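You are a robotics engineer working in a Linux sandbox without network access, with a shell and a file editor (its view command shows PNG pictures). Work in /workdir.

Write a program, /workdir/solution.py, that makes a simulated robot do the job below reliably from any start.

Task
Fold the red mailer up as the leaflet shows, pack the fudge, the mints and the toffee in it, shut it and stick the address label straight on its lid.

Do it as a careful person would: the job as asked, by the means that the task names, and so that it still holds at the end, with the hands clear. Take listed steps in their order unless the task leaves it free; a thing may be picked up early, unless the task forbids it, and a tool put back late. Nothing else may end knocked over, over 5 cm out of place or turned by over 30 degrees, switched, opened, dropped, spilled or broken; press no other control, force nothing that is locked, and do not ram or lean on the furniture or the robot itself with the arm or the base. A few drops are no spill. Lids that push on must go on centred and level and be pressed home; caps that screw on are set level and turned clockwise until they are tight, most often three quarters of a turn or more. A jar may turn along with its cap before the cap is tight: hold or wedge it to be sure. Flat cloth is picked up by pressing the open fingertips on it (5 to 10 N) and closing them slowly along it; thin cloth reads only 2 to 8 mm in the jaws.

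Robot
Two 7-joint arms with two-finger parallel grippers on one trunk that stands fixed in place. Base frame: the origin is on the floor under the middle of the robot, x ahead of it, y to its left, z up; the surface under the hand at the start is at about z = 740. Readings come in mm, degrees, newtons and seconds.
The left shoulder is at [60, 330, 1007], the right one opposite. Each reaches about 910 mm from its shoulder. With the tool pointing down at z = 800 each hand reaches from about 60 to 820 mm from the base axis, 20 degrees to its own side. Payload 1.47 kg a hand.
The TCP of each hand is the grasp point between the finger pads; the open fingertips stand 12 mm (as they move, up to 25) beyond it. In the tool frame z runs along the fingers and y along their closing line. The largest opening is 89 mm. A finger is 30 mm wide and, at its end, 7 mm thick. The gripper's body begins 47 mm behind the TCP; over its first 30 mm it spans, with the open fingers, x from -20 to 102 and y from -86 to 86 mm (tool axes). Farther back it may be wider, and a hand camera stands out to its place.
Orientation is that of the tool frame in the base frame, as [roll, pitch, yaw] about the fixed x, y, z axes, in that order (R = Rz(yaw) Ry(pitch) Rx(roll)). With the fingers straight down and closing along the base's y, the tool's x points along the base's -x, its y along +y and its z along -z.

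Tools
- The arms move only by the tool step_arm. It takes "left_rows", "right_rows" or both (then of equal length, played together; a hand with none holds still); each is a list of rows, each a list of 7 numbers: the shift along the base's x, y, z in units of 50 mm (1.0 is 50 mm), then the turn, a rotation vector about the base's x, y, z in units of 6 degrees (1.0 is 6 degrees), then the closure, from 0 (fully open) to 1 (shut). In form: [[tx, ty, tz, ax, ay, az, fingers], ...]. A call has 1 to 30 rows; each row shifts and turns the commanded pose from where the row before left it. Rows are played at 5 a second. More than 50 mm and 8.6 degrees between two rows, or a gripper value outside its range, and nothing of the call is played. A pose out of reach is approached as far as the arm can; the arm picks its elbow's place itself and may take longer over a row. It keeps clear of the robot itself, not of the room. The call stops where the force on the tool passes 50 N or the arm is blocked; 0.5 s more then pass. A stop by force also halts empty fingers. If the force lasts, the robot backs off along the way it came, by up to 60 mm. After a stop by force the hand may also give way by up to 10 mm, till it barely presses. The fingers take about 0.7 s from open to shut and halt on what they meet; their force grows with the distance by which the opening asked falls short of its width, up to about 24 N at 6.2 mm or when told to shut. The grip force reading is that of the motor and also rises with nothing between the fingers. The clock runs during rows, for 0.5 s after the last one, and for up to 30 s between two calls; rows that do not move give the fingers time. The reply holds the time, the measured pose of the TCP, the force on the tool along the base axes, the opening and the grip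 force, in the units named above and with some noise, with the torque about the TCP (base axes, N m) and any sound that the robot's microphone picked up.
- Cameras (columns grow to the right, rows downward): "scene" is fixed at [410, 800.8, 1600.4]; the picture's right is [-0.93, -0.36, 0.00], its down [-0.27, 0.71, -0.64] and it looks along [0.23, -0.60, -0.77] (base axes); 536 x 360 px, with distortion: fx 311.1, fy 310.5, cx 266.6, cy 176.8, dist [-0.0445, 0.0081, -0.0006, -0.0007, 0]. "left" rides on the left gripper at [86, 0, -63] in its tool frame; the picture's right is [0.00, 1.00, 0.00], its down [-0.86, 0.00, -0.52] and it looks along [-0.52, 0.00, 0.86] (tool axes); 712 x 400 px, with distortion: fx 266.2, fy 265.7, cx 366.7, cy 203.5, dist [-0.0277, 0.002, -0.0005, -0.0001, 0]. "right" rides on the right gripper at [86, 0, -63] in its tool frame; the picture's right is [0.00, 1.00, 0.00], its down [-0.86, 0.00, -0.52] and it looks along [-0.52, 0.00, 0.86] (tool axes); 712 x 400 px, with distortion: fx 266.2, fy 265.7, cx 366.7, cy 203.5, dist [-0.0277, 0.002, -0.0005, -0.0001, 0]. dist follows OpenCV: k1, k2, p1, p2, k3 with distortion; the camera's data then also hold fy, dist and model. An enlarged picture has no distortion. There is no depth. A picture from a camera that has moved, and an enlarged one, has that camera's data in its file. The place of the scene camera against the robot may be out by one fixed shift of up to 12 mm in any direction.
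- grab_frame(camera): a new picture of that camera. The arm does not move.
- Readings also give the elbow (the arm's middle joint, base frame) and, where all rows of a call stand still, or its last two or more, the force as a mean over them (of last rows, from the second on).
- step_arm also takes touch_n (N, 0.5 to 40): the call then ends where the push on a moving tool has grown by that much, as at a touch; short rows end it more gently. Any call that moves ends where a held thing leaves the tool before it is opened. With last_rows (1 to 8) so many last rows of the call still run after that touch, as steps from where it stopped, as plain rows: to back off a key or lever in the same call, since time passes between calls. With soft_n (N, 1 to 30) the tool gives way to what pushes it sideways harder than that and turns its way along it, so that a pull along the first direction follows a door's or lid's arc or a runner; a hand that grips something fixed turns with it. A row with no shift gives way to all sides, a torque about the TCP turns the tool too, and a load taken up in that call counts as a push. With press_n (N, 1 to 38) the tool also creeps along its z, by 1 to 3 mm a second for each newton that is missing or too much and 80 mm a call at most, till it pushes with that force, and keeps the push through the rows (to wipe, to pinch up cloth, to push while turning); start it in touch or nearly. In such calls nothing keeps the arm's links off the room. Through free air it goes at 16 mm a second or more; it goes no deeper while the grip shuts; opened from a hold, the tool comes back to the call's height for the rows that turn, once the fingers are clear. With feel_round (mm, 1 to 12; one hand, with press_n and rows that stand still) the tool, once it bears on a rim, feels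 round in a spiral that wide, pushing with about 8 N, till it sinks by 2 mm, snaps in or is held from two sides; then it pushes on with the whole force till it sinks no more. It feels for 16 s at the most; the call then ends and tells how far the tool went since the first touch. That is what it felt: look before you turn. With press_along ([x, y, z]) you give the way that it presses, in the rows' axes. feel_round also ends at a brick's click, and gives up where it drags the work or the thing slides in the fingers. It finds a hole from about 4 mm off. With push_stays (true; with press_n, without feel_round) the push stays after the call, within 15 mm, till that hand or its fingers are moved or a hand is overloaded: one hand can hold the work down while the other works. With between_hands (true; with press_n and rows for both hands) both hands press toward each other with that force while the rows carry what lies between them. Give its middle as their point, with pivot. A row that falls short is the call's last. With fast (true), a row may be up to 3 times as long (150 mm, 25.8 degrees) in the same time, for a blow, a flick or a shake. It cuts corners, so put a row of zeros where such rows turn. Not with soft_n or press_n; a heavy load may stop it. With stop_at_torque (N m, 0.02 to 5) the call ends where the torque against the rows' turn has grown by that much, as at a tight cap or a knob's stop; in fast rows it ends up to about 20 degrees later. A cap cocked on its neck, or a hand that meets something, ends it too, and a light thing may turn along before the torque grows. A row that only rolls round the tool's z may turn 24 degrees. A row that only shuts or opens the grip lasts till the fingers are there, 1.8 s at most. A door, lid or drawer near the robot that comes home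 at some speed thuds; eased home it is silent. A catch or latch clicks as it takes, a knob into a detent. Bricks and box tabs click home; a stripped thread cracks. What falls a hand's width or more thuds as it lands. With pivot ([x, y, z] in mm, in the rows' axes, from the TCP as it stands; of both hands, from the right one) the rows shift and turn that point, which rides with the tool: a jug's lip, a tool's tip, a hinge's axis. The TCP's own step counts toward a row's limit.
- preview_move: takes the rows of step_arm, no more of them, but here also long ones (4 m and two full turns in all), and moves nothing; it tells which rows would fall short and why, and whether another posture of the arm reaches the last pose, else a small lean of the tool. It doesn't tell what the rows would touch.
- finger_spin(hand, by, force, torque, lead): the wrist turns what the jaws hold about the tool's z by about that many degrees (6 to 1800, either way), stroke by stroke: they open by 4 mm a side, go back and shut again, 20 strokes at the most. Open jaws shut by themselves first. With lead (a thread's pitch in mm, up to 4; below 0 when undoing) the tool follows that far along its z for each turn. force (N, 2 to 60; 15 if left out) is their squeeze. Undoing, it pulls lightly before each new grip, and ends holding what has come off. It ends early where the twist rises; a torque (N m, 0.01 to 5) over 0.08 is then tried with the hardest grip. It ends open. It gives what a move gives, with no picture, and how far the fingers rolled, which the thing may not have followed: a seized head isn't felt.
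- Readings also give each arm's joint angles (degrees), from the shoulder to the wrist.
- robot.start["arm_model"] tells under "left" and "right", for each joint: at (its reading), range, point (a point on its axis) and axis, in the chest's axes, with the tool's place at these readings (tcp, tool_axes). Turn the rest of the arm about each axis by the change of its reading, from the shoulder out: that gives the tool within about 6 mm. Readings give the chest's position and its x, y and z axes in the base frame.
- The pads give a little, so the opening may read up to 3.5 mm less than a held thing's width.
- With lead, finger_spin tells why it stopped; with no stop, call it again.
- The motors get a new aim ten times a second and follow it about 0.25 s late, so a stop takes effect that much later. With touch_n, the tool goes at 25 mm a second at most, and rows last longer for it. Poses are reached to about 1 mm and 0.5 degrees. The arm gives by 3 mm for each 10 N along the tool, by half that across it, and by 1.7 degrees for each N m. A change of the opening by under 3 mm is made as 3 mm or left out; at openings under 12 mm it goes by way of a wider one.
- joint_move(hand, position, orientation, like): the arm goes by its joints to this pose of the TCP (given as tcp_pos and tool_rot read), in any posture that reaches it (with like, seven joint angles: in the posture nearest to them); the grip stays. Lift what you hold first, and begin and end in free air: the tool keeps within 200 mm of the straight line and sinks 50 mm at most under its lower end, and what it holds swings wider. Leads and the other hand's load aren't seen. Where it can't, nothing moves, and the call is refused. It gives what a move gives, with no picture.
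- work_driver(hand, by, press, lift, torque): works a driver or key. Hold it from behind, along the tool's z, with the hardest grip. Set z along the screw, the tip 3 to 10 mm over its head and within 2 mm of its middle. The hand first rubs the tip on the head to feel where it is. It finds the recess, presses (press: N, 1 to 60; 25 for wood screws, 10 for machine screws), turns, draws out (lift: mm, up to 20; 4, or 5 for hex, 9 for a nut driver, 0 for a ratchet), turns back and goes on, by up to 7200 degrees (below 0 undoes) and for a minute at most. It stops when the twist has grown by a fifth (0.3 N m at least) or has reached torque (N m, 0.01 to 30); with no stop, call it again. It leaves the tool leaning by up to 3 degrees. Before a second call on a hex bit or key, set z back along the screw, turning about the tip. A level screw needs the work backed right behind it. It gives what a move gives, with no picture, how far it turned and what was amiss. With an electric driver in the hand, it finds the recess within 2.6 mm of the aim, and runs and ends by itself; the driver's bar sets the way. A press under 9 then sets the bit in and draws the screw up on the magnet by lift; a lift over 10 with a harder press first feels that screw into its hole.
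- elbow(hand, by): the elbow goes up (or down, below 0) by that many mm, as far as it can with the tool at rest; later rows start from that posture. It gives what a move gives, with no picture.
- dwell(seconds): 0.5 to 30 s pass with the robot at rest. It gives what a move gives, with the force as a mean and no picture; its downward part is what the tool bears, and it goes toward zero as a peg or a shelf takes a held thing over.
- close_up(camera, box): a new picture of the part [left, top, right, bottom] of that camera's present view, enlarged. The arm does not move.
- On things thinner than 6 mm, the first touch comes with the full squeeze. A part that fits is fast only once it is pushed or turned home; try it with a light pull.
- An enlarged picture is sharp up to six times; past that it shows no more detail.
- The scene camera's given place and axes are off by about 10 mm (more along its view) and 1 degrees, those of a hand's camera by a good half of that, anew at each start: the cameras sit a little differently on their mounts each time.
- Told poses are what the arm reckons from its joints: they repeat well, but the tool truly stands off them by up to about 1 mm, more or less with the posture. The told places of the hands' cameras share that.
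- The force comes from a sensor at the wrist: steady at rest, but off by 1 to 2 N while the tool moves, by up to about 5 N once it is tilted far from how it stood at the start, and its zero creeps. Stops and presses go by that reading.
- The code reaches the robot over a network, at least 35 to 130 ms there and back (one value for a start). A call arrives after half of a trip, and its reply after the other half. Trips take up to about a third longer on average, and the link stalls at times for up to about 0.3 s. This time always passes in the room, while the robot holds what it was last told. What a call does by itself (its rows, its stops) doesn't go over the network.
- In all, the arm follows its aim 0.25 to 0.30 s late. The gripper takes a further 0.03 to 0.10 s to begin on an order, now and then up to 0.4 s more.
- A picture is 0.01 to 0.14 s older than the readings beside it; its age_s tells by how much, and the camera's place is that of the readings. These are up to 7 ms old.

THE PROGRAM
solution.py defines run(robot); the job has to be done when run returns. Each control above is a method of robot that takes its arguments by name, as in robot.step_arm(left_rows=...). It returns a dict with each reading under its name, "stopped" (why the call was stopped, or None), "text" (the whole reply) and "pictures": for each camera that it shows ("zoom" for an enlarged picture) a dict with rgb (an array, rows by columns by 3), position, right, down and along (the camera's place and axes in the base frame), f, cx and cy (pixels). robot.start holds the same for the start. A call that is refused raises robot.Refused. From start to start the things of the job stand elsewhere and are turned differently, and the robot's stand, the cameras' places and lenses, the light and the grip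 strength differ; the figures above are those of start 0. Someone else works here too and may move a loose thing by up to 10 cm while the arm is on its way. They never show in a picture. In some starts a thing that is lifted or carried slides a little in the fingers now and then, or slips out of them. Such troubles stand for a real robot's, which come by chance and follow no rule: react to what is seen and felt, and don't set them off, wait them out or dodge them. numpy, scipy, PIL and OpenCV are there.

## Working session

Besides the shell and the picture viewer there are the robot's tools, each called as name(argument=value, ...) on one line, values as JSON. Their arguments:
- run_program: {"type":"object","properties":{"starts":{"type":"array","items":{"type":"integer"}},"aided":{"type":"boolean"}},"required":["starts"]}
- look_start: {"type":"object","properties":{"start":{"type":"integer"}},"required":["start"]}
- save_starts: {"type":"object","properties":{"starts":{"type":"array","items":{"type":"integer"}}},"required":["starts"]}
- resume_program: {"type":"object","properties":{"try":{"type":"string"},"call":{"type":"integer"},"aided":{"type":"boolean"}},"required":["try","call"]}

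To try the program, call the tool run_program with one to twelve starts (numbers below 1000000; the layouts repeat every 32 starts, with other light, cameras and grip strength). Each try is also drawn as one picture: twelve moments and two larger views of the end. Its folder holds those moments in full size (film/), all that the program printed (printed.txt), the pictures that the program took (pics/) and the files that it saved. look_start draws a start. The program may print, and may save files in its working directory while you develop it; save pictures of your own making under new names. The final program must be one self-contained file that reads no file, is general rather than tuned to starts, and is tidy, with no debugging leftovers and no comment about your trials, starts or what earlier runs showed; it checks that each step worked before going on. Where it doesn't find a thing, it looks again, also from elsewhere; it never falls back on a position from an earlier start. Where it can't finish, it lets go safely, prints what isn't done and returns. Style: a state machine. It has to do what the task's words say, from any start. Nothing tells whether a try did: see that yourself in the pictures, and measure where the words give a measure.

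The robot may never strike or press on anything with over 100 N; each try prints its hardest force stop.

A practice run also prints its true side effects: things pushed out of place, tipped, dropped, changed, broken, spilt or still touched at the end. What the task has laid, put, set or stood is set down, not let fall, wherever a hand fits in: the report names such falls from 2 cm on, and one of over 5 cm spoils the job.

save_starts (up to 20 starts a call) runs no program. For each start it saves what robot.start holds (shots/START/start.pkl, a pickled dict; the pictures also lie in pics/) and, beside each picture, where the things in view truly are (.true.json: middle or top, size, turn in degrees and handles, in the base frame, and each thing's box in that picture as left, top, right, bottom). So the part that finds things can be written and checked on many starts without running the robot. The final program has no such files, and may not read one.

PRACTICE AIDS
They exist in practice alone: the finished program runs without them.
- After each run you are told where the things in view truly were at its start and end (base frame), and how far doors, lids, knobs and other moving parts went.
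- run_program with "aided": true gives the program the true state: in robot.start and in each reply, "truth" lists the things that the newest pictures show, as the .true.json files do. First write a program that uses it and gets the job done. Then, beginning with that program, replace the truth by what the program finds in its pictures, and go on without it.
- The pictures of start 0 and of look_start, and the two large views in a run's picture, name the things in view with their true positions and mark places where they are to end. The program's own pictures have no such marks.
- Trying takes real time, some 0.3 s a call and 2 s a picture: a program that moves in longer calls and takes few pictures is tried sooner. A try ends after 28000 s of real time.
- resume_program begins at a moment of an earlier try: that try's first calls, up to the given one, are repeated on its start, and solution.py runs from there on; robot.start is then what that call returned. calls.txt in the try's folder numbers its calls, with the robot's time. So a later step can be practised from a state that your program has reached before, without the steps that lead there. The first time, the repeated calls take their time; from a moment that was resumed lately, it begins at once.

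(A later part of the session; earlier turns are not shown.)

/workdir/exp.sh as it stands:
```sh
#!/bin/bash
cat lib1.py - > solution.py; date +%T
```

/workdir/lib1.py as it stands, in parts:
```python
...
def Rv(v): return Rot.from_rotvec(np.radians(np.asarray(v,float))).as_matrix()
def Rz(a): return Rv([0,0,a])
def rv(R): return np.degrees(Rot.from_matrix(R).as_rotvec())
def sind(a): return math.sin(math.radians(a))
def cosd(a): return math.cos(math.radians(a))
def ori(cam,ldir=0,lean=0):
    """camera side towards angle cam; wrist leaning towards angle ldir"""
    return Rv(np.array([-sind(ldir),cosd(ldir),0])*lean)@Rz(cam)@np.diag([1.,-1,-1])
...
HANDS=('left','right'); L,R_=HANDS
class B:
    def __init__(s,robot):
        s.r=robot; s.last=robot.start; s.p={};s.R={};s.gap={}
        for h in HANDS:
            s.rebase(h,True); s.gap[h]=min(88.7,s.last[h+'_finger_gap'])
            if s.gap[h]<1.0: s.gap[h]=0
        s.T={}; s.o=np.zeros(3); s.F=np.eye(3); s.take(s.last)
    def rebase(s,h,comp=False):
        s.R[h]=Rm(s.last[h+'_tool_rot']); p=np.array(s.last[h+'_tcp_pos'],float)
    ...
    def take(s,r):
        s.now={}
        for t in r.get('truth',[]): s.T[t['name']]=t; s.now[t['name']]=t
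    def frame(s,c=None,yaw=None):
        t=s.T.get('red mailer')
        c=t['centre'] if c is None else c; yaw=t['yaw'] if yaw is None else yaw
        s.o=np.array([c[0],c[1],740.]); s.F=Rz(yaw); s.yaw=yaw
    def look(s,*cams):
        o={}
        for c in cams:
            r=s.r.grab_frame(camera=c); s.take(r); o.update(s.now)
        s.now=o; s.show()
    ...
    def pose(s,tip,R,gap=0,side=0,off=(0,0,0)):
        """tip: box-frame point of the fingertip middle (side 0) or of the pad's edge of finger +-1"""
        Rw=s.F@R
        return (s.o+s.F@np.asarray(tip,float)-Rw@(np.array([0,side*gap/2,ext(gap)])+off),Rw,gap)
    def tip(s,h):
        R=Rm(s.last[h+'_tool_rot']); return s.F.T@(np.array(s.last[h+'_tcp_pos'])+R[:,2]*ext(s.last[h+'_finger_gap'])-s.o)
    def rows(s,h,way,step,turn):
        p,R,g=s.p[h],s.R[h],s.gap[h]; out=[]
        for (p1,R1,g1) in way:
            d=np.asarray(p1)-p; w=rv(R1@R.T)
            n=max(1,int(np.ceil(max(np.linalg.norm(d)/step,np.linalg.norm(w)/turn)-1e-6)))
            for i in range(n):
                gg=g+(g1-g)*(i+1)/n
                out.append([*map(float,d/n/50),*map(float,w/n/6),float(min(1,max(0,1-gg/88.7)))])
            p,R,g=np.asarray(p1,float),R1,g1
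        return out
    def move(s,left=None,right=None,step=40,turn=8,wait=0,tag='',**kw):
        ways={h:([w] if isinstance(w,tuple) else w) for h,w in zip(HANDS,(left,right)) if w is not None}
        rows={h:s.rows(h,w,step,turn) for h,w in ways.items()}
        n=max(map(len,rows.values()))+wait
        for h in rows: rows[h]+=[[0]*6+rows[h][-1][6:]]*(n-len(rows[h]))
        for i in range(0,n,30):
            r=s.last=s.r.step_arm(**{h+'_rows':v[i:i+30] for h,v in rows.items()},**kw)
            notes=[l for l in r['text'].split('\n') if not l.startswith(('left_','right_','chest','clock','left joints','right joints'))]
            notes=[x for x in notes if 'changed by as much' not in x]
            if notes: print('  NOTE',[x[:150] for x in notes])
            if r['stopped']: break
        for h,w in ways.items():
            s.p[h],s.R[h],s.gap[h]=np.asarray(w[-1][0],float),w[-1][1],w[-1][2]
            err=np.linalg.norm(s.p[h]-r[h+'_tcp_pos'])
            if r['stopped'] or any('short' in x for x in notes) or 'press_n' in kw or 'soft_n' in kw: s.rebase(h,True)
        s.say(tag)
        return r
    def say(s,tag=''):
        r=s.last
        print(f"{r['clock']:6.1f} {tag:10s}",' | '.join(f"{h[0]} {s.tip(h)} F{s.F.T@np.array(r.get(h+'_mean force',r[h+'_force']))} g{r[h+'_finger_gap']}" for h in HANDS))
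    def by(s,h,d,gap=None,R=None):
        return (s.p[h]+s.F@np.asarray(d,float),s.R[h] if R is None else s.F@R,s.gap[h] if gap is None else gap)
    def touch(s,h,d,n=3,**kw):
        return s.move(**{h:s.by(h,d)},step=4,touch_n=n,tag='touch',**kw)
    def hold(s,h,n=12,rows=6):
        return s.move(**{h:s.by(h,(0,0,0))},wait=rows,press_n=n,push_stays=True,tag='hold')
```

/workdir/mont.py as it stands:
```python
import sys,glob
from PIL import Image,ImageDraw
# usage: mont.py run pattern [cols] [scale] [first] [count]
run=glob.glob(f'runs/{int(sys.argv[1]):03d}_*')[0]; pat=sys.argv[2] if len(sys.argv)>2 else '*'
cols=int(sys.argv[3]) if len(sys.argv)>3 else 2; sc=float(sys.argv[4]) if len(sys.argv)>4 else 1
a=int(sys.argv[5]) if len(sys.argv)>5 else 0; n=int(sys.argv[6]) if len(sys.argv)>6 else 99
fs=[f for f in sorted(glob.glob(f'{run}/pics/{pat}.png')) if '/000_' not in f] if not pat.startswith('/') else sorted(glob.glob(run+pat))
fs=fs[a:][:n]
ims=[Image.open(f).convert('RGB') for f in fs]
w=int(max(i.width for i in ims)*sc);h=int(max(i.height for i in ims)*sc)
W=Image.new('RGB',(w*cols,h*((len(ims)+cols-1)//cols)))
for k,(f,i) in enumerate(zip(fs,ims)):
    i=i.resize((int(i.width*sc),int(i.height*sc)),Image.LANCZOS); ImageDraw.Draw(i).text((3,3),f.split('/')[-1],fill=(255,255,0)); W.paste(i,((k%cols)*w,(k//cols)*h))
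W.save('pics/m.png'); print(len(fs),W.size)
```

View /workdir/pics/m.png

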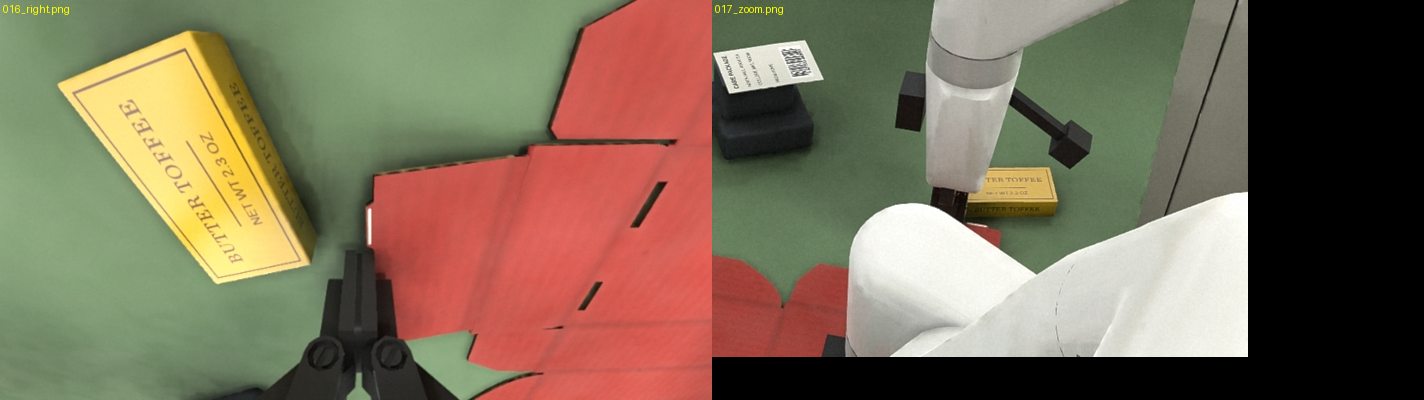

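```bash
cd /workdir; cat >> lib1.py <<'E'
    def ang(s,*names):
        s.take(s.last); print('     ',' '.join(f"{n}={s.now['red mailer '+n]['now']:.1f}" if 'red mailer '+n in s.now else n+'=?' for n in names))
E
./exp.sh <<'E'
def run(robot):
    b=B(robot); b.frame()
    Rr=ori(-90,0,12); Rl=ori(-90,180,20)
    b.move(left=b.pose((-70,25,100),Rl,0),right=b.pose((60,-140,100),Rr,0))
    b.look('right')
    b.move(left=b.pose((-70,25,7),Rl,0),right=b.pose((60,-140,10),Rr,0))
    b.hold(L,15)
    b.touch(R_,(0,0,-25))
    b.touch(R_,(0,25,0))
    t=b.tip(R_); r=-59-(t[1]+15); print('r',r)
    def at(a,rr,dz=0):
        if a<=90: return b.pose((60,-59-rr*cosd(a)-15-1.4*sind(a),t[2]+rr*sind(a)+dz),Rr,0)
        return b.pose((60,-59-(rr-6)*cosd(a)-15-1.4*sind(a),t[2]+1.4+(rr-6)*sind(a)-1.4*cosd(a)+dz),Rr,0)
    b.move(right=at(0,r-1.2),wait=1)
    for a in (10,20,30):
        b.move(right=[at(a-5,r-1.2),at(a,r-1.2)],wait=2); b.ang('front wall')
    b.move(right=[at(a,r-1.2,-(a-30)/10) for a in range(35,61,5)],wait=2); b.ang('front wall')
    b.move(right=[at(a,r-1.2,-(a-30)/10) for a in range(65,91,5)],wait=2); b.ang('front wall')
    b.look('right')
    for top in (90,110,130,150,170):
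        if top>90:
            b.move(right=[at(a,r,-6 if a<=90 else 0) for a in range(50,top+1,10)],wait=2); b.ang('front wall')
        b.move(right=[at(a,r+3,-6 if a<=90 else 0) for a in range(top,39,-10)],wait=2,tag='back'); b.ang('front wall')
        b.last=robot.dwell(seconds=4); b.ang('front wall')
    b.look('right')
    b.last=robot.dwell(seconds=20); b.ang('front wall')
E
```

```text
17:18:36
```

run_program(starts=[0], aided=true)

```text
start 0: the program ran to its end; ended at 89 s after 29 calls; force stops 0; side effects: care box is still touched; picture: runs/008_start0/film.png
truly, at the start (base frame, mm): red mailer middle [525.0, 89.0, 741.0], turned -85.0 degrees; fudge middle [573.0, 452.0, 749.0], turned 178.0 degrees; red mailer inside top [529.0, 90.0, 743.0], turned -85.0 degrees; mints middle [502.0, 538.0, 749.0], turned -22.0 degrees; toffee middle [504.0, -200.0, 749.0], turned -159.0 degrees; address label middle [749.0, -229.0, 810.0], turned -56.0 degrees; red mailer right wall top middle [540.0, -75.0, 741.0], turned to 0.0 degrees (shut 90.0, open 0.0); red mailer right outer wall middle [537.0, -43.0, 741.0], turned to -0.0 degrees (shut 90.0, open 0.0); red mailer right inner wall middle [543.0, -107.0, 741.0], turned to 0.0 degrees (shut 90.0, open 0.0); red mailer right back ear middle [623.0, -28.0, 741.0], turned to 0.0 degrees (shut 90.0, open 0.0); red mailer right front ear middle [450.0, -44.0, 741.0], turned to -0.0 degrees (shut 90.0, open 0.0); red mailer left front ear middle [426.0, 206.0, 741.0], turned to -0.0 degrees (shut 90.0, open 0.0); red mailer right lid wing middle [710.0, -7.0, 741.0], turned to 0.0 degrees (shut 90.0, open 0.0); red mailer back wall middle [612.0, 97.0, 741.0], turned to -0.0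 degrees (shut 90.0, open 0.0); red mailer front wall middle [437.0, 81.0, 741.0], turned to 0.0 degrees (shut 90.0, open 0.0); red mailer left inner wall middle [506.0, 285.0, 741.0], turned to 0.0 degrees (shut 90.0, open 0.0)
truly, at the end (base frame, mm): red mailer middle [527.0, 87.0, 741.0], turned -85.0 degrees; fudge middle [573.0, 452.0, 749.0], turned 178.0 degrees; red mailer inside top [531.0, 87.0, 743.0], turned -85.0 degrees; mints middle [502.0, 538.0, 749.0], turned -22.0 degrees; toffee middle [504.0, -200.0, 749.0], turned -159.0 degrees; address label middle [749.0, -229.0, 810.0], turned -56.0 degrees; red mailer left outer wall middle [514.0, 219.0, 742.0], turned to 0.0 degrees (shut 90.0, open 0.0); red mailer left back ear middle [601.0, 221.0, 742.0], turned to 0.0 degrees (shut 90.0, open 0.0); red mailer front wall middle [440.0, 79.0, 742.0], turned to 0.0 degrees (shut 90.0, open 0.0); red mailer right front ear middle [452.0, -47.0, 742.0], turned to 0.0 degrees (shut 90.0, open 0.0); red mailer left wall top middle [511.0, 251.0, 742.0], turned to -0.0 degrees (shut 90.0, open 0.0); red mailer back wall middle [615.0, 95.0, 741.0], turned to 0.0 degrees (shut 90.0, open 0.0); red mailer left front ear middle [429.0, 204.0, 742.0], turned to 0.0 degrees (shut 90.0, open 0.0); red mailer left inner wall middle [508.0, 283.0, 742.0], turned to -0.0 degrees (shut 90.0, open 0.0); red mailer right outer wall middle [539.0, -45.0, 742.0], turned to 0.0 degrees (shut 90.0, open 0.0); red mailer left lid wing middle [691.0, 216.0, 741.0], turned to 0.0 degrees (shut 90.0, open 0.0)
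truly, parts that move: red mailer right wall top turns from 90 (shut) to 0 (open) degrees: 0 at the start, 0 to 0 on the way, -0 at the end; red mailer right outer wall turns from 90 (shut) to 0 (open) degrees: -0 at the start, -0 to -0 on the way, 0 at the end; red mailer right inner wall turns from 90 (shut) to 0 (open) degrees: 0 at the start, 0 to 0 on the way, 0 at the end; red mailer right back ear turns from 90 (shut) to 0 (open) degrees: 0 at the start, 0 to 0 on the way, 0 at the end; red mailer right front ear turns from 90 (shut) to 0 (open) degrees: -0 at the start, -0 to -0 on the way, 0 at the end; red mailer left front ear turns from 90 (shut) to 0 (open) degrees: -0 at the start, -0 to -0 on the way, 0 at the end; red mailer right lid wing turns from 90 (shut) to 0 (open) degrees: 0 at the start, 0 to 0 on the way, 0 at the end; red mailer back wall turns from 90 (shut) to 0 (open) degrees: -0 at the start, -0 to -0 on the way, 0 at the end
8] F[0.  0.1 0. ] g0.0
r 59.044214469221856
   9.5            l [-66.9  27.    3.3] F[-4.  -2.6 14.1] g0.0 | r [  59.7 -131.4    1.8] F[-0.2 -0.2  0.2] g0.0
  10.9            l [-66.8  27.    3.3] F[-3.9 -2.4 14.1] g0.0 | r [  60.1 -130.8   11.4] F[-0.1 -0.1 -0. ] g0.0
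      front wall=0.0
  12.3            l [-66.8  27.1   3.3] F[-3.9 -2.4 14. ] g0.0 | r [  59.4 -129.    20.6] F[-0.  -0.1 -0. ] g0.0
      front wall=0.0
  13.8            l [-66.8  27.1   3.3] F[-3.8 -2.3 14. ] g0.0 | r [  59.4 -124.7   30.7] F[ 0.  -0.   0.1] g0.0
      front wall=0.0
  16.0            l [-66.7  27.1   3.3] F[-4.2 -2.7 14.5] g0.0 | r [  59.7 -104.1   48.4] F[ 0.  -0.1  0.1] g0.0
      front wall=0.0
  18.2            l [-66.6  27.2   3.3] F[-4.1 -2.6 14.4] g0.0 | r [ 60.3 -75.5  53.3] F[-0.1 -0.2  0.1] g0.0
      front wall=0.0
  TRUTH back_wall=0 front_wall=0 Lback_ear=0 Lfront_ear=0 Linner_wall=-0 Louter_wall=0 Lwall_top=-0 Rfront_ear=0 Router_wall=0 Rwall_top=-0 red mailer:[526.0, 88.0, 741.0],-85.0,0
  20.6 back       l [-66.6  27.2   3.3] F[-4.  -2.5 14.3] g0.0 | r [  59.8 -122.    35.8] F[-0.1 -0.1  0.1] g0.0
      front wall=0.0
      front wall=0.0
  27.6            l [-66.7  27.7   3.3] F[-3.7 -2.2 14.2] g0.0 | r [ 60.5 -56.8  53. ] F[0.  0.  0.1] g0.0
      front wall=0.0
  30.2 back       l [-66.7  27.7   3.3] F[-3.6 -2.  14.1] g0.0 | r [  59.9 -122.    35.2] F[-0.1 -0.   0.2] g0.0
      front wall=0.0
      front wall=0.0
  37.6            l [-66.5  27.8   3.3] F[-3.3 -1.7 13.9] g0.0 | r [ 59.8 -40.9  43.9] F[-0.1 -0.   0.2] g0.0
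      front wall=0.0
  40.6 back       l [-66.5  27.9   3.3] F[-3.2 -1.6 13.9] g0.0 | r [  60.2 -122.    35.2] F[ 0.  -0.2  0.2] g0.0
      front wall=0.0
      front wall=0.0
  48.4            l [-66.4  28.    3.4] F[-3.2 -1.1 15.3] g0.0 | r [ 59.6 -28.4  30.2] F[-0.  -0.   0.2] g0.0
      front wall=0.0
  51.9 back       l [-66.3  28.    3.4] F[-3.1 -1.  15.3] g0.0 | r [  59.8 -122.5   35.1] F[ 0.1 -0.2  0. ] g0.0
      front wall=0.0
      front wall=0.0
  60.1            l [-65.9  27.8   3.5] F[-2.9 -0.9 15.2] g0.0 | r [ 60.2 -21.7  12.5] F[-0.  -0.   0.2] g0.0
      front wall=0.0
  64.0 back       l [-65.9  27.8   3.5] F[-2.8 -0.8 15.1] g0.0 | r [  59.7 -121.8   34.8] F[ 0.  -0.2  0.1] g0.0
      front wall=0.0
      front wall=0.0
  TRUTH back_wall=0 front_wall=0 Lback_ear=0 Lfront_ear=0 Linner_wall=-0 Llid_wing=0 Louter_wall=0 Lwall_top=-0 Rfront_ear=0 Router_wall=0 red mailer:[527.0, 87.0, 741.0],-85.0,0
      front wall=0.0
```

```bash
cd /workdir; python3 mont.py 8 '*'
```

```text
3 (1424, 800)
```

View /workdir/pics/m.png

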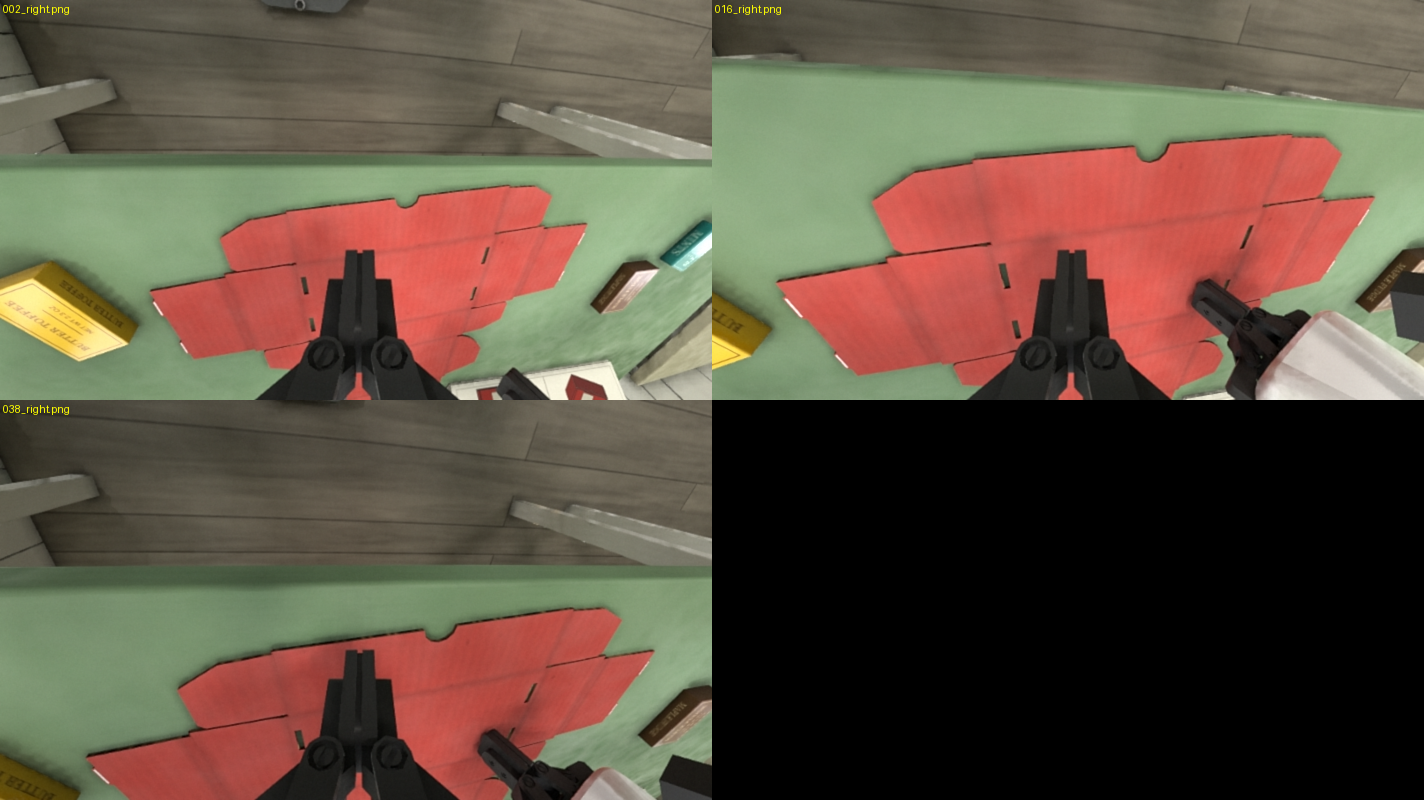

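```bash
cd /workdir; python3 - <<'E'
s=open('lib1.py').read()
s=s.replace("""wait=rows,press_n=n,push_stays=True,tag='hold')""","""wait=rows,press_n=n,push_stays=True,press_along=[0,0,-1],tag='hold')
    def press(s,h,d,n,rows=6):
        return s.move(**{h:s.by(h,(0,0,0))},wait=rows,press_n=n,press_along=[float(x) for x in s.F@np.asarray(d,float)],tag='press')""")
s=s.replace("""for h in HANDS))
    def by""","""for h in HANDS if h in hs))
    def by""").replace("def say(s,tag=''):","def say(s,tag='',hs=HANDS):").replace("s.say(tag)","s.say(tag,list(ways))")
open('lib1.py','w').write(s)
E
./exp.sh <<'E'
def run(robot):
    b=B(robot); b.frame()
    Rr=ori(-90,0,12); Rl=ori(-90,180,20)
    b.move(left=b.pose((-60,15,100),Rl,0),right=b.pose((50,-140,100),Rr,0))
    b.look('right')
    b.move(left=b.pose((-60,15,7),Rl,0),right=b.pose((50,-140,10),Rr,0))
    b.hold(L,20)
    b.touch(R_,(0,0,-25))
    b.press(R_,(0,1,0),3,8)
    b.move(right=b.by(R_,(0,0,0)),wait=2)
    t=b.tip(R_); r=-59-(t[1]+15); print('r',r)
    def at(a,rr,dz=0):
        if a<=90: return b.pose((50,-59-rr*cosd(a)-15-1.4*sind(a),t[2]+rr*sind(a)+dz),Rr,0)
        return b.pose((50,-59-(rr-6)*cosd(a)-15-1.4*sind(a),t[2]+1.4+(rr-6)*sind(a)-1.4*cosd(a)+dz),Rr,0)
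    for a in (10,20,30):
        b.move(right=[at(a-5,r-2),at(a,r-2)],wait=2); b.ang('front wall')
    b.move(right=[at(a,r-1.2,-(a-30)/10) for a in range(35,61,5)],wait=2); b.ang('front wall')
    b.move(right=[at(a,r-1.2,-(a-30)/10) for a in range(65,91,5)],wait=2); b.ang('front wall')
    if b.now['red mailer front wall']['now']<10: return
    b.look('right')
    for top in (90,110,130,150,170):
        if top>90:
            b.move(right=[at(a,r,-6 if a<=90 else 0) for a in range(50,top+1,10)],wait=2); b.ang('front wall')
        b.move(right=[at(a,r+3,-6 if a<=90 else 0) for a in range(top,39,-10)],wait=2,tag='back'); b.ang('front wall')
        b.last=robot.dwell(seconds=3); b.ang('front wall')
    b.look('right')
    b.last=robot.dwell(seconds=10); b.ang('front wall')
E
```

```text
17:21:34
```

run_program(starts=[0], aided=true)

```text
start 0: the program ran to its end; ended at 20 s after 12 calls; force stops 0; side effects: care box is still touched; picture: runs/009_start0/film.png
truly, at the start (base frame, mm): red mailer middle [525.0, 89.0, 741.0], turned -85.0 degrees; fudge middle [573.0, 452.0, 749.0], turned 178.0 degrees; red mailer inside top [529.0, 90.0, 743.0], turned -85.0 degrees; mints middle [502.0, 538.0, 749.0], turned -22.0 degrees; toffee middle [504.0, -200.0, 749.0], turned -159.0 degrees; address label middle [749.0, -229.0, 810.0], turned -56.0 degrees; red mailer right wall top middle [540.0, -75.0, 741.0], turned to 0.0 degrees (shut 90.0, open 0.0); red mailer right outer wall middle [537.0, -43.0, 741.0], turned to -0.0 degrees (shut 90.0, open 0.0); red mailer right inner wall middle [543.0, -107.0, 741.0], turned to 0.0 degrees (shut 90.0, open 0.0); red mailer right back ear middle [623.0, -28.0, 741.0], turned to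 0.0 degrees (shut 90.0, open 0.0); red mailer right front ear middle [450.0, -44.0, 741.0], turned to -0.0 degrees (shut 90.0, open 0.0); red mailer left front ear middle [426.0, 206.0, 741.0], turned to -0.0 degrees (shut 90.0, open 0.0); red mailer right lid wing middle [710.0, -7.0, 741.0], turned to 0.0 degrees (shut 90.0, open 0.0); red mailer back wall middle [612.0, 97.0, 741.0], turned to -0.0 degrees (shut 90.0, open 0.0); red mailer front wall middle [437.0, 81.0, 741.0], turned to 0.0 degrees (shut 90.0, open 0.0); red mailer left inner wall middle [506.0, 285.0, 741.0], turned to 0.0 degrees (shut 90.0, open 0.0)
truly, at the end (base frame, mm): red mailer middle [526.0, 89.0, 741.0], turned -85.0 degrees; fudge middle [573.0, 452.0, 749.0], turned 178.0 degrees; red mailer inside top [530.0, 89.0, 743.0], turned -85.0 degrees; mints middle [502.0, 538.0, 749.0], turned -22.0 degrees; toffee middle [504.0, -200.0, 749.0], turned -159.0 degrees; address label middle [749.0, -229.0, 810.0], turned -56.0 degrees; red mailer left outer wall middle [513.0, 221.0, 741.0], turned to 0.0 degrees (shut 90.0, open 0.0); red mailer front wall middle [438.0, 80.0, 742.0], turned to 1.1 degrees (shut 90.0, open 0.0); red mailer left back ear middle [600.0, 222.0, 741.0], turned to 0.0 degrees (shut 90.0, open 0.0); red mailer left wall top middle [510.0, 253.0, 742.0], turned to -0.0 degrees (shut 90.0, open 0.0); red mailer back wall middle [614.0, 97.0, 741.0], turned to 0.0 degrees (shut 90.0, open 0.0); red mailer right front ear middle [451.0, -45.0, 742.0], turned to -0.0 degrees (shut 90.0, open 0.0); red mailer left front ear middle [428.0, 206.0, 742.0], turned to 0.0 degrees (shut 90.0, open 0.0); red mailer right outer wall middle [538.0, -43.0, 742.0], turned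 to 0.0 degrees (shut 90.0, open 0.0); red mailer left inner wall middle [507.0, 284.0, 742.0], turned to -0.0 degrees (shut 90.0, open 0.0); red mailer right wall top middle [541.0, -75.0, 742.0], turned to -0.0 degrees (shut 90.0, open 0.0)
truly, parts that move: red mailer right wall top turns from 90 (shut) to 0 (open) degrees: 0 at the start, 0 to 0 on the way, -0 at the end; red mailer right outer wall turns from 90 (shut) to 0 (open) degrees: -0 at the start, -0 to 0.1 on the way, 0 at the end; red mailer right inner wall turns from 90 (shut) to 0 (open) degrees: 0 at the start, 0 to 0 on the way, 0 at the end; red mailer right back ear turns from 90 (shut) to 0 (open) degrees: 0 at the start, 0 to 0 on the way, 0 at the end; red mailer right front ear turns from 90 (shut) to 0 (open) degrees: -0 at the start, -0 to -0 on the way, -0 at the end; red mailer left front ear turns from 90 (shut) to 0 (open) degrees: -0 at the start, -0 to -0 on the way, 0 at the end; red mailer right lid wing turns from 90 (shut) to 0 (open) degrees: 0 at the start, 0 to 0 on the way, 0 at the end; red mailer back wall turns from 90 (shut) to 0 (open) degrees: -0 at the start, -0 to -0 on the way, 0 at the end
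   2.2            l [-60.2  14.9  99.2] F[-0.5  0.7 -0.2] g0.0 | r [  50.8 -140.1   99.9] F[0.1 0.3 0.1] g0.0
  TRUTH back_wall=-0 front_wall=0 Lback_ear=0 Lfront_ear=-0 Linner_wall=0 Llid_wing=0 Louter_wall=-0 Lwall_top=0 Rfront_ear=-0 Router_wall=-0 red mailer:[525.0, 89.0, 741.0],-85.0,0
   3.6            l [-60.2  15.5   5.9] F[-0.4  0.4 -0.7] g0.0 | r [  50.2 -140.    10.1] F[ 0.   0.4 -0.1] g0.0
   5.6 hold       l [-60.2  15.5   3.1] F[-3.9 -5.9 16.8] g0.0
   7.1 touch      r [  50.6 -140.3    1.6] F[ 0.1 -0.   0.1] g0.0
   9.5 press      r [  49.7 -131.4    1.8] F[-0.  -0.4  0.5] g0.0
  10.7            r [  49.6 -131.3    1.9] F[-0.  -0.2  0. ] g0.0
r 57.33775113032419
  12.2            r [  50.7 -128.8   11.2] F[-0.  -0.2  0.2] g0.0
      front wall=1.1
  13.6            r [  50.9 -126.5   19.9] F[-0.1 -0.1  0.1] g0.0
      front wall=1.1
  15.1            r [  50.6 -122.2   29.6] F[ 0.  -0.2  0. ] g0.0
      front wall=1.1
  17.3            r [  50.9 -103.5   46.9] F[-0.1 -0.2  0.1] g0.0
      front wall=1.1
  19.5            r [ 50.6 -75.5  51.8] F[ 0.  -0.1  0.2] g0.0
      front wall=1.1
```

```bash
cd /workdir; cat >> lib1.py <<'E'
    def force(s,h): return s.F.T@np.array(s.last.get(h+'_mean force',s.last[h+'_force']))
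    def load(s,h,d,n,k=1.8,most=12):
        d=np.asarray(d,float); gone=0
        while gone<most:
            f=-s.force(h)@d
            if f>n*.85: return True
            st=min(3,max(.6,(n-f)/k)); gone+=st
            s.move(**{h:s.by(h,d*st)},wait=2,tag='load')
E
sed -e 's/b.press(R_,(0,1,0),3,8)/b.touch(R_,(0,25,0),2); b.load(R_,(0,1,0),4)/' -e '/b.move(right=b.by(R_,(0,0,0)),wait=2)/d' solution.py | sed -n '/^def run/,$p' > /tmp/r.py; ./exp.sh < /tmp/r.py
```

```text
17:22:55
```

run_program(starts=[0], aided=true)

```text
start 0: the program ran to its end; ended at 22 s after 15 calls; force stops 0; side effects: care box is still touched; picture: runs/010_start0/film.png
truly, at the start (base frame, mm): red mailer middle [525.0, 89.0, 741.0], turned -85.0 degrees; fudge middle [573.0, 452.0, 749.0], turned 178.0 degrees; red mailer inside top [529.0, 90.0, 743.0], turned -85.0 degrees; mints middle [502.0, 538.0, 749.0], turned -22.0 degrees; toffee middle [504.0, -200.0, 749.0], turned -159.0 degrees; address label middle [749.0, -229.0, 810.0], turned -56.0 degrees; red mailer right wall top middle [540.0, -75.0, 741.0], turned to 0.0 degrees (shut 90.0, open 0.0); red mailer right outer wall middle [537.0, -43.0, 741.0], turned to -0.0 degrees (shut 90.0, open 0.0); red mailer right inner wall middle [543.0, -107.0, 741.0], turned to 0.0 degrees (shut 90.0, open 0.0); red mailer right back ear middle [623.0, -28.0, 741.0], turned to 0.0 degrees (shut 90.0, open 0.0); red mailer right front ear middle [450.0, -44.0, 741.0], turned to -0.0 degrees (shut 90.0, open 0.0); red mailer left front ear middle [426.0, 206.0, 741.0], turned to -0.0 degrees (shut 90.0, open 0.0); red mailer right lid wing middle [710.0, -7.0, 741.0], turned to 0.0 degrees (shut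 90.0, open 0.0); red mailer back wall middle [612.0, 97.0, 741.0], turned to -0.0 degrees (shut 90.0, open 0.0); red mailer front wall middle [437.0, 81.0, 741.0], turned to 0.0 degrees (shut 90.0, open 0.0); red mailer left inner wall middle [506.0, 285.0, 741.0], turned to 0.0 degrees (shut 90.0, open 0.0)
truly, at the end (base frame, mm): red mailer middle [527.0, 89.0, 741.0], turned -84.0 degrees; fudge middle [573.0, 452.0, 749.0], turned 178.0 degrees; red mailer inside top [531.0, 89.0, 743.0], turned -84.0 degrees; mints middle [502.0, 538.0, 749.0], turned -22.0 degrees; toffee middle [504.0, -200.0, 749.0], turned -159.0 degrees; address label middle [749.0, -229.0, 810.0], turned -56.0 degrees; red mailer left outer wall middle [514.0, 220.0, 741.0], turned to 0.0 degrees (shut 90.0, open 0.0); red mailer front wall middle [440.0, 80.0, 742.0], turned to 1.0 degrees (shut 90.0, open 0.0); red mailer left back ear middle [601.0, 223.0, 742.0], turned to 0.0 degrees (shut 90.0, open 0.0); red mailer left wall top middle [511.0, 253.0, 742.0], turned to -0.0 degrees (shut 90.0, open 0.0); red mailer right front ear middle [453.0, -46.0, 742.0], turned to 0.0 degrees (shut 90.0, open 0.0); red mailer back wall middle [615.0, 97.0, 742.0], turned to 0.0 degrees (shut 90.0, open 0.0); red mailer left front ear middle [428.0, 205.0, 742.0], turned to 0.0 degrees (shut 90.0, open 0.0); red mailer right outer wall middle [540.0, -43.0, 742.0], turned to 0.0 degrees (shut 90.0, open 0.0); red mailer left inner wall middle [508.0, 284.0, 742.0], turned to -0.0 degrees (shut 90.0, open 0.0); red mailer right wall top middle [544.0, -76.0, 742.0], turned to -0.0 degrees (shut 90.0, open 0.0)
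truly, parts that move: red mailer right wall top turns from 90 (shut) to 0 (open) degrees: 0 at the start, 0 to 0 on the way, -0 at the end; red mailer right outer wall turns from 90 (shut) to 0 (open) degrees: -0 at the start, -0 to -0 on the way, 0 at the end; red mailer right inner wall turns from 90 (shut) to 0 (open) degrees: 0 at the start, 0 to 0 on the way, 0 at the end; red mailer right back ear turns from 90 (shut) to 0 (open) degrees: 0 at the start, 0 to 0 on the way, 0 at the end; red mailer right front ear turns from 90 (shut) to 0 (open) degrees: -0 at the start, -0 to -0 on the way, 0 at the end; red mailer left front ear turns from 90 (shut) to 0 (open) degrees: -0 at the start, -0 to -0 on the way, 0 at the end; red mailer right lid wing turns from 90 (shut) to 0 (open) degrees: 0 at the start, 0 to 0 on the way, 0 at the end; red mailer back wall turns from 90 (shut) to 0 (open) degrees: -0 at the start, -0 to -0 on the way, 0 at the end
   2.2            l [-60.2  14.9  99.2] F[-0.5  0.7 -0.2] g0.0 | r [  50.8 -140.1   99.9] F[0.1 0.3 0.1] g0.0
  TRUTH back_wall=-0 front_wall=0 Lback_ear=0 Lfront_ear=-0 Linner_wall=0 Llid_wing=0 Louter_wall=-0 Lwall_top=0 Rfront_ear=-0 Router_wall=-0 red mailer:[525.0, 89.0, 741.0],-85.0,0
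   3.6            l [-60.2  15.5   5.9] F[-0.4  0.4 -0.7] g0.0 | r [  50.2 -140.    10.1] F[ 0.   0.4 -0.1] g0.0
   5.6 hold       l [-60.2  15.5   3.1] F[-3.9 -5.9 16.8] g0.0
   7.1 touch      r [  50.6 -140.3    1.6] F[ 0.1 -0.   0.1] g0.0
   8.6 touch      r [  50.5 -131.3    1.8] F[0.1 0.1 0.2] g0.0
   9.8 load       r [  49.8 -130.1    1.6] F[ 1.  -2.7  2.7] g0.0
  11.1 load       r [  50.  -129.9    1.6] F[ 0.  -2.8  1.2] g0.0
  12.3 load       r [  50.1 -129.8    1.6] F[ 0.1 -2.8  1.2] g0.0
  13.5 load       r [  50.3 -129.3    1.8] F[ 0.8 -4.3  2. ] g0.0
r 55.319747493051835
  15.0            r [  49.6 -126.8   10.6] F[-0.  -0.3  0.1] g0.0
      front wall=1.0
  16.4            r [  50.  -124.1   19.7] F[-0.1 -0.   0.1] g0.0
      front wall=1.0
  17.8            r [  49.6 -120.7   27.9] F[-0.  -0.1  0.1] g0.0
      front wall=1.0
  20.1            r [  49.7 -101.6   45.2] F[ 0.  -0.1  0.2] g0.0
      front wall=1.0
  22.3            r [ 49.7 -74.9  49. ] F[-0.  -0.1  0.1] g0.0
      front wall=1.0
```

```bash
cd /workdir; sed -e 's/Rr=ori(-90,0,12)/Rr=ori(0)/' -e 's/Rl=ori(-90,180,20)/Rl=ori(-90,180,28)/' -e 's/t\[1\]+15/t[1]+6/' -e 's/-15-1.4/-6-1.4/g' -e 's/-140,/-130,/g' solution.py | sed -n '/^def run/,$p' > /tmp/r.py; ./exp.sh < /tmp/r.py
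```

```text
17:24:37
```

run_program(starts=[0], aided=true)

```text
start 0: the program ran to its end; ended at 21 s after 17 calls; force stops 0; side effects: none; picture: runs/011_start0/film.png
truly, at the start (base frame, mm): red mailer middle [525.0, 89.0, 741.0], turned -85.0 degrees; fudge middle [573.0, 452.0, 749.0], turned 178.0 degrees; red mailer inside top [529.0, 90.0, 743.0], turned -85.0 degrees; mints middle [502.0, 538.0, 749.0], turned -22.0 degrees; toffee middle [504.0, -200.0, 749.0], turned -159.0 degrees; address label middle [749.0, -229.0, 810.0], turned -56.0 degrees; red mailer right wall top middle [540.0, -75.0, 741.0], turned to 0.0 degrees (shut 90.0, open 0.0); red mailer right outer wall middle [537.0, -43.0, 741.0], turned to -0.0 degrees (shut 90.0, open 0.0); red mailer right inner wall middle [543.0, -107.0, 741.0], turned to 0.0 degrees (shut 90.0, open 0.0); red mailer right back ear middle [623.0, -28.0, 741.0], turned to 0.0 degrees (shut 90.0, open 0.0); red mailer right front ear middle [450.0, -44.0, 741.0], turned to -0.0 degrees (shut 90.0, open 0.0); red mailer left front ear middle [426.0, 206.0, 741.0], turned to -0.0 degrees (shut 90.0, open 0.0); red mailer right lid wing middle [710.0, -7.0, 741.0], turned to 0.0 degrees (shut 90.0, open 0.0); red mailer back wall middle [612.0, 97.0, 741.0], turned to -0.0 degrees (shut 90.0, open 0.0); red mailer front wall middle [437.0, 81.0, 741.0], turned to 0.0 degrees (shut 90.0, open 0.0); red mailer left inner wall middle [506.0, 285.0, 741.0], turned to 0.0 degrees (shut 90.0, open 0.0)
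truly, at the end (base frame, mm): red mailer middle [525.0, 89.0, 741.0], turned -85.0 degrees; fudge middle [573.0, 452.0, 749.0], turned 178.0 degrees; red mailer inside top [529.0, 90.0, 743.0], turned -85.0 degrees; mints middle [502.0, 538.0, 749.0], turned -22.0 degrees; toffee middle [504.0, -200.0, 749.0], turned -159.0 degrees; address label middle [749.0, -229.0, 810.0], turned -56.0 degrees; red mailer left outer wall middle [512.0, 221.0, 741.0], turned to -0.0 degrees (shut 90.0, open 0.0); red mailer left back ear middle [599.0, 223.0, 741.0], turned to 0.0 degrees (shut 90.0, open 0.0); red mailer left wall top middle [509.0, 253.0, 741.0], turned to 0.0 degrees (shut 90.0, open 0.0); red mailer back wall middle [612.0, 97.0, 741.0], turned to -0.0 degrees (shut 90.0, open 0.0); red mailer left front ear middle [426.0, 206.0, 741.0], turned to -0.0 degrees (shut 90.0, open 0.0); red mailer front wall middle [437.0, 81.0, 741.0], turned to 0.0 degrees (shut 90.0, open 0.0); red mailer right front ear middle [450.0, -44.0, 741.0], turned to -0.0 degrees (shut 90.0, open 0.0); red mailer left inner wall middle [506.0, 285.0, 741.0], turned to 0.0 degrees (shut 90.0, open 0.0); red mailer right outer wall middle [537.0, -43.0, 741.0], turned to -0.0 degrees (shut 90.0, open 0.0); red mailer left lid wing middle [689.0, 218.0, 741.0], turned to 0.0 degrees (shut 90.0, open 0.0)
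truly, parts that move: red mailer right wall top turns from 90 (shut) to 0 (open) degrees: 0 at the start, 0 to 0 on the way, 0 at the end; red mailer right outer wall turns from 90 (shut) to 0 (open) degrees: -0 at the start, -0 to -0 on the way, -0 at the end; red mailer right inner wall turns from 90 (shut) to 0 (open) degrees: 0 at the start, 0 to 0 on the way, 0 at the end; red mailer right back ear turns from 90 (shut) to 0 (open) degrees: 0 at the start, 0 to 0 on the way, 0 at the end; red mailer right front ear turns from 90 (shut) to 0 (open) degrees: -0 at the start, -0 to -0 on the way, -0 at the end; red mailer left front ear turns from 90 (shut) to 0 (open) degrees: -0 at the start, -0 to -0 on the way, -0 at the end; red mailer right lid wing turns from 90 (shut) to 0 (open) degrees: 0 at the start, 0 to 0 on the way, 0 at the end; red mailer back wall turns from 90 (shut) to 0 (open) degrees: -0 at the start, -0 to -0 on the way, -0 at the end
-120.2  112.4] F[ 0.1 -0.2  0. ] g0.0
  TRUTH back_wall=-0 front_wall=0 Lback_ear=0 Lfront_ear=-0 Linner_wall=0 Llid_wing=0 Louter_wall=-0 Lwall_top=0 Rfront_ear=-0 Router_wall=-0 red mailer:[525.0, 89.0, 741.0],-85.0,0
  NOTE ['right hand out of reach, approached as far as the arm can: row 1 (row 1: joint 7 at its end (1 is at the shoulder); short by 31.0 mm and 2.0 degrees)']
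   4.0            l [-59.7  14.4  68.9] F[-0.5  0.4 -0.2] g0.0 | r [  56.6 -121.3  109. ] F[ 0.1 -0.1  0.1] g0.0
   6.0 hold       l [-60.   14.7  26.8] F[-0.4  0.7 -0.4] g0.0
   8.2 touch      r [  58.8 -120.3   82.5] F[-0.3 -0.1  0.2] g0.0
  NOTE ['right hand out of reach, approached as far as the arm can: row 1 (row 1: joint 7 at its end (1 is at the shoulder); short by 4.0 mm and 1.0 degrees)']
   9.0 touch      r [  58.7 -120.3   82.4] F[-0.1  0.2 -0.1] g0.0
  10.4 load       r [  59.9 -118.1   81.4] F[-0.1  0.1  0.2] g0.0
  11.6 load       r [  59.9 -118.1   81.5] F[-0.1  0.   0.2] g0.0
  13.0 load       r [  61.4 -115.5   80.4] F[-0.1  0.1  0. ] g0.0
  14.3 load       r [  61.4 -115.5   80.4] F[-0.1 -0.   0.1] g0.0
  15.6 load       r [  62.9 -113.    78.6] F[-0.   0.1  0. ] g0.0
  17.0 load       r [  62.9 -113.    78.6] F[-0.1  0.1  0. ] g0.0
r 47.9533007181159
  NOTE ['right hand out of reach, approached as far as the arm can: row 1 (row 1: joint 7 at its end (1 is at the shoulder); short by 10.0 mm and 7.0 degrees)']
  17.8            r [  62.9 -113.    78.6] F[-0.1  0.2  0.1] g0.0
      front wall=0.0
  NOTE ['right hand out of reach, approached as far as the arm can: row 1 (row 1: joint 7 at its end (1 is at the shoulder); short by 9.0 mm and 4.0 degrees)']
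  18.6            r [  63.7 -112.5   78.7] F[-0.1  0.2  0.2] g0.0
      front wall=0.0
  NOTE ['right hand out of reach, approached as far as the arm can: row 1 (row 1: joint 7 at its end (1 is at the shoulder); short by 12.0 mm and 4.0 degrees)']
  19.5            r [  63.7 -112.4   78.7] F[-0.2 -0.1  0. ] g0.0
      front wall=0.0
  NOTE ['right hand out of reach, approached as far as the arm can: row 1 (row 1: joint 7 at its end (1 is at the shoulder); short by 15.0 mm and 4.0 degrees)']
  20.3            r [  63.7 -112.4   78.7] F[0.  0.2 0.1] g0.0
      front wall=0.0
  NOTE ['right hand out of reach, approached as far as the arm can: row 1 (row 1: joint 7 at its end (1 is at the shoulder); short by 24.0 mm and 4.0 degrees)']
  21.1            r [  63.7 -112.4   78.7] F[-0.1  0.   0. ] g0.0
      front wall=0.0
```

```bash
cd /workdir; python3 - <<'E'
s=open('lib1.py').read()
a=s.index("    def rows(s,h,way"); b=s.index("    def move(s,")
s=s[:a]+'''    def split(s,h,p,R):
        z=-R[:,2]; ax=np.array([-z[1],z[0],0]); n=np.linalg.norm(ax)
        lean=ax/n*math.degrees(math.atan2(n,z[2])) if n>1e-9 else np.zeros(3)
        x=Rv(-lean)@R[:,0]; yaw=math.degrees(math.atan2(x[1],x[0]))
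        w=p-150*R[:,2]; az=math.degrees(math.atan2(w[1]-(330 if h=='left' else -330),w[0]-60))+(-12 if h=='left' else 12)
        return lean,(yaw-az+180)%360-180+az
    def rows(s,h,way,step,turn):
        p,R,g=s.p[h],s.R[h],s.gap[h]; out=[]
        for (p1,R1,g1) in way:
            p1=np.asarray(p1,float); d=p1-p
            l0,y0=s.split(h,p,R); l1,y1=s.split(h,p1,R1)
            if np.linalg.norm(rv(R1@R.T))<25: y1=y0+(y1-y0+180)%360-180
            n=max(1,int(np.ceil(max(np.linalg.norm(d)/step,(np.hypot(np.linalg.norm(l1-l0),y1-y0))/turn)-1e-6)))
            while True:
                Rs=[Rv(l0+(l1-l0)*i/n)@Rz(y0+(y1-y0)*i/n)@np.diag([1.,-1,-1]) for i in range(n+1)]
                ws=[rv(Rs[i+1]@Rs[i].T) for i in range(n)]
                if max(np.linalg.norm(w) for w in ws)<8.5: break
                n+=1
            for i in range(n):
                gg=g+(g1-g)*(i+1)/n
                out.append([*map(float,d/n/50),*map(float,ws[i]/6),float(min(1,max(0,1-gg/88.7)))])
            p,R,g=p1,R1,g1
        return out
'''+s[b:]
s=s.replace("if r['stopped']: break\n","if any('reach' in x for x in notes): s.say('SHORT'); raise Short()\n            if r['stopped']: break\n").replace("class B:","class Short(Exception): pass\nclass B:")
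s+='''
def run(robot):
    try: go(robot)
    except Short: pass
'''
open('lib1.py','w').write(s)
E
sed 's/^def run/def go/' /tmp/r.py > /tmp/r2.py; ./exp.sh < /tmp/r2.py
```

```text
17:26:11
```

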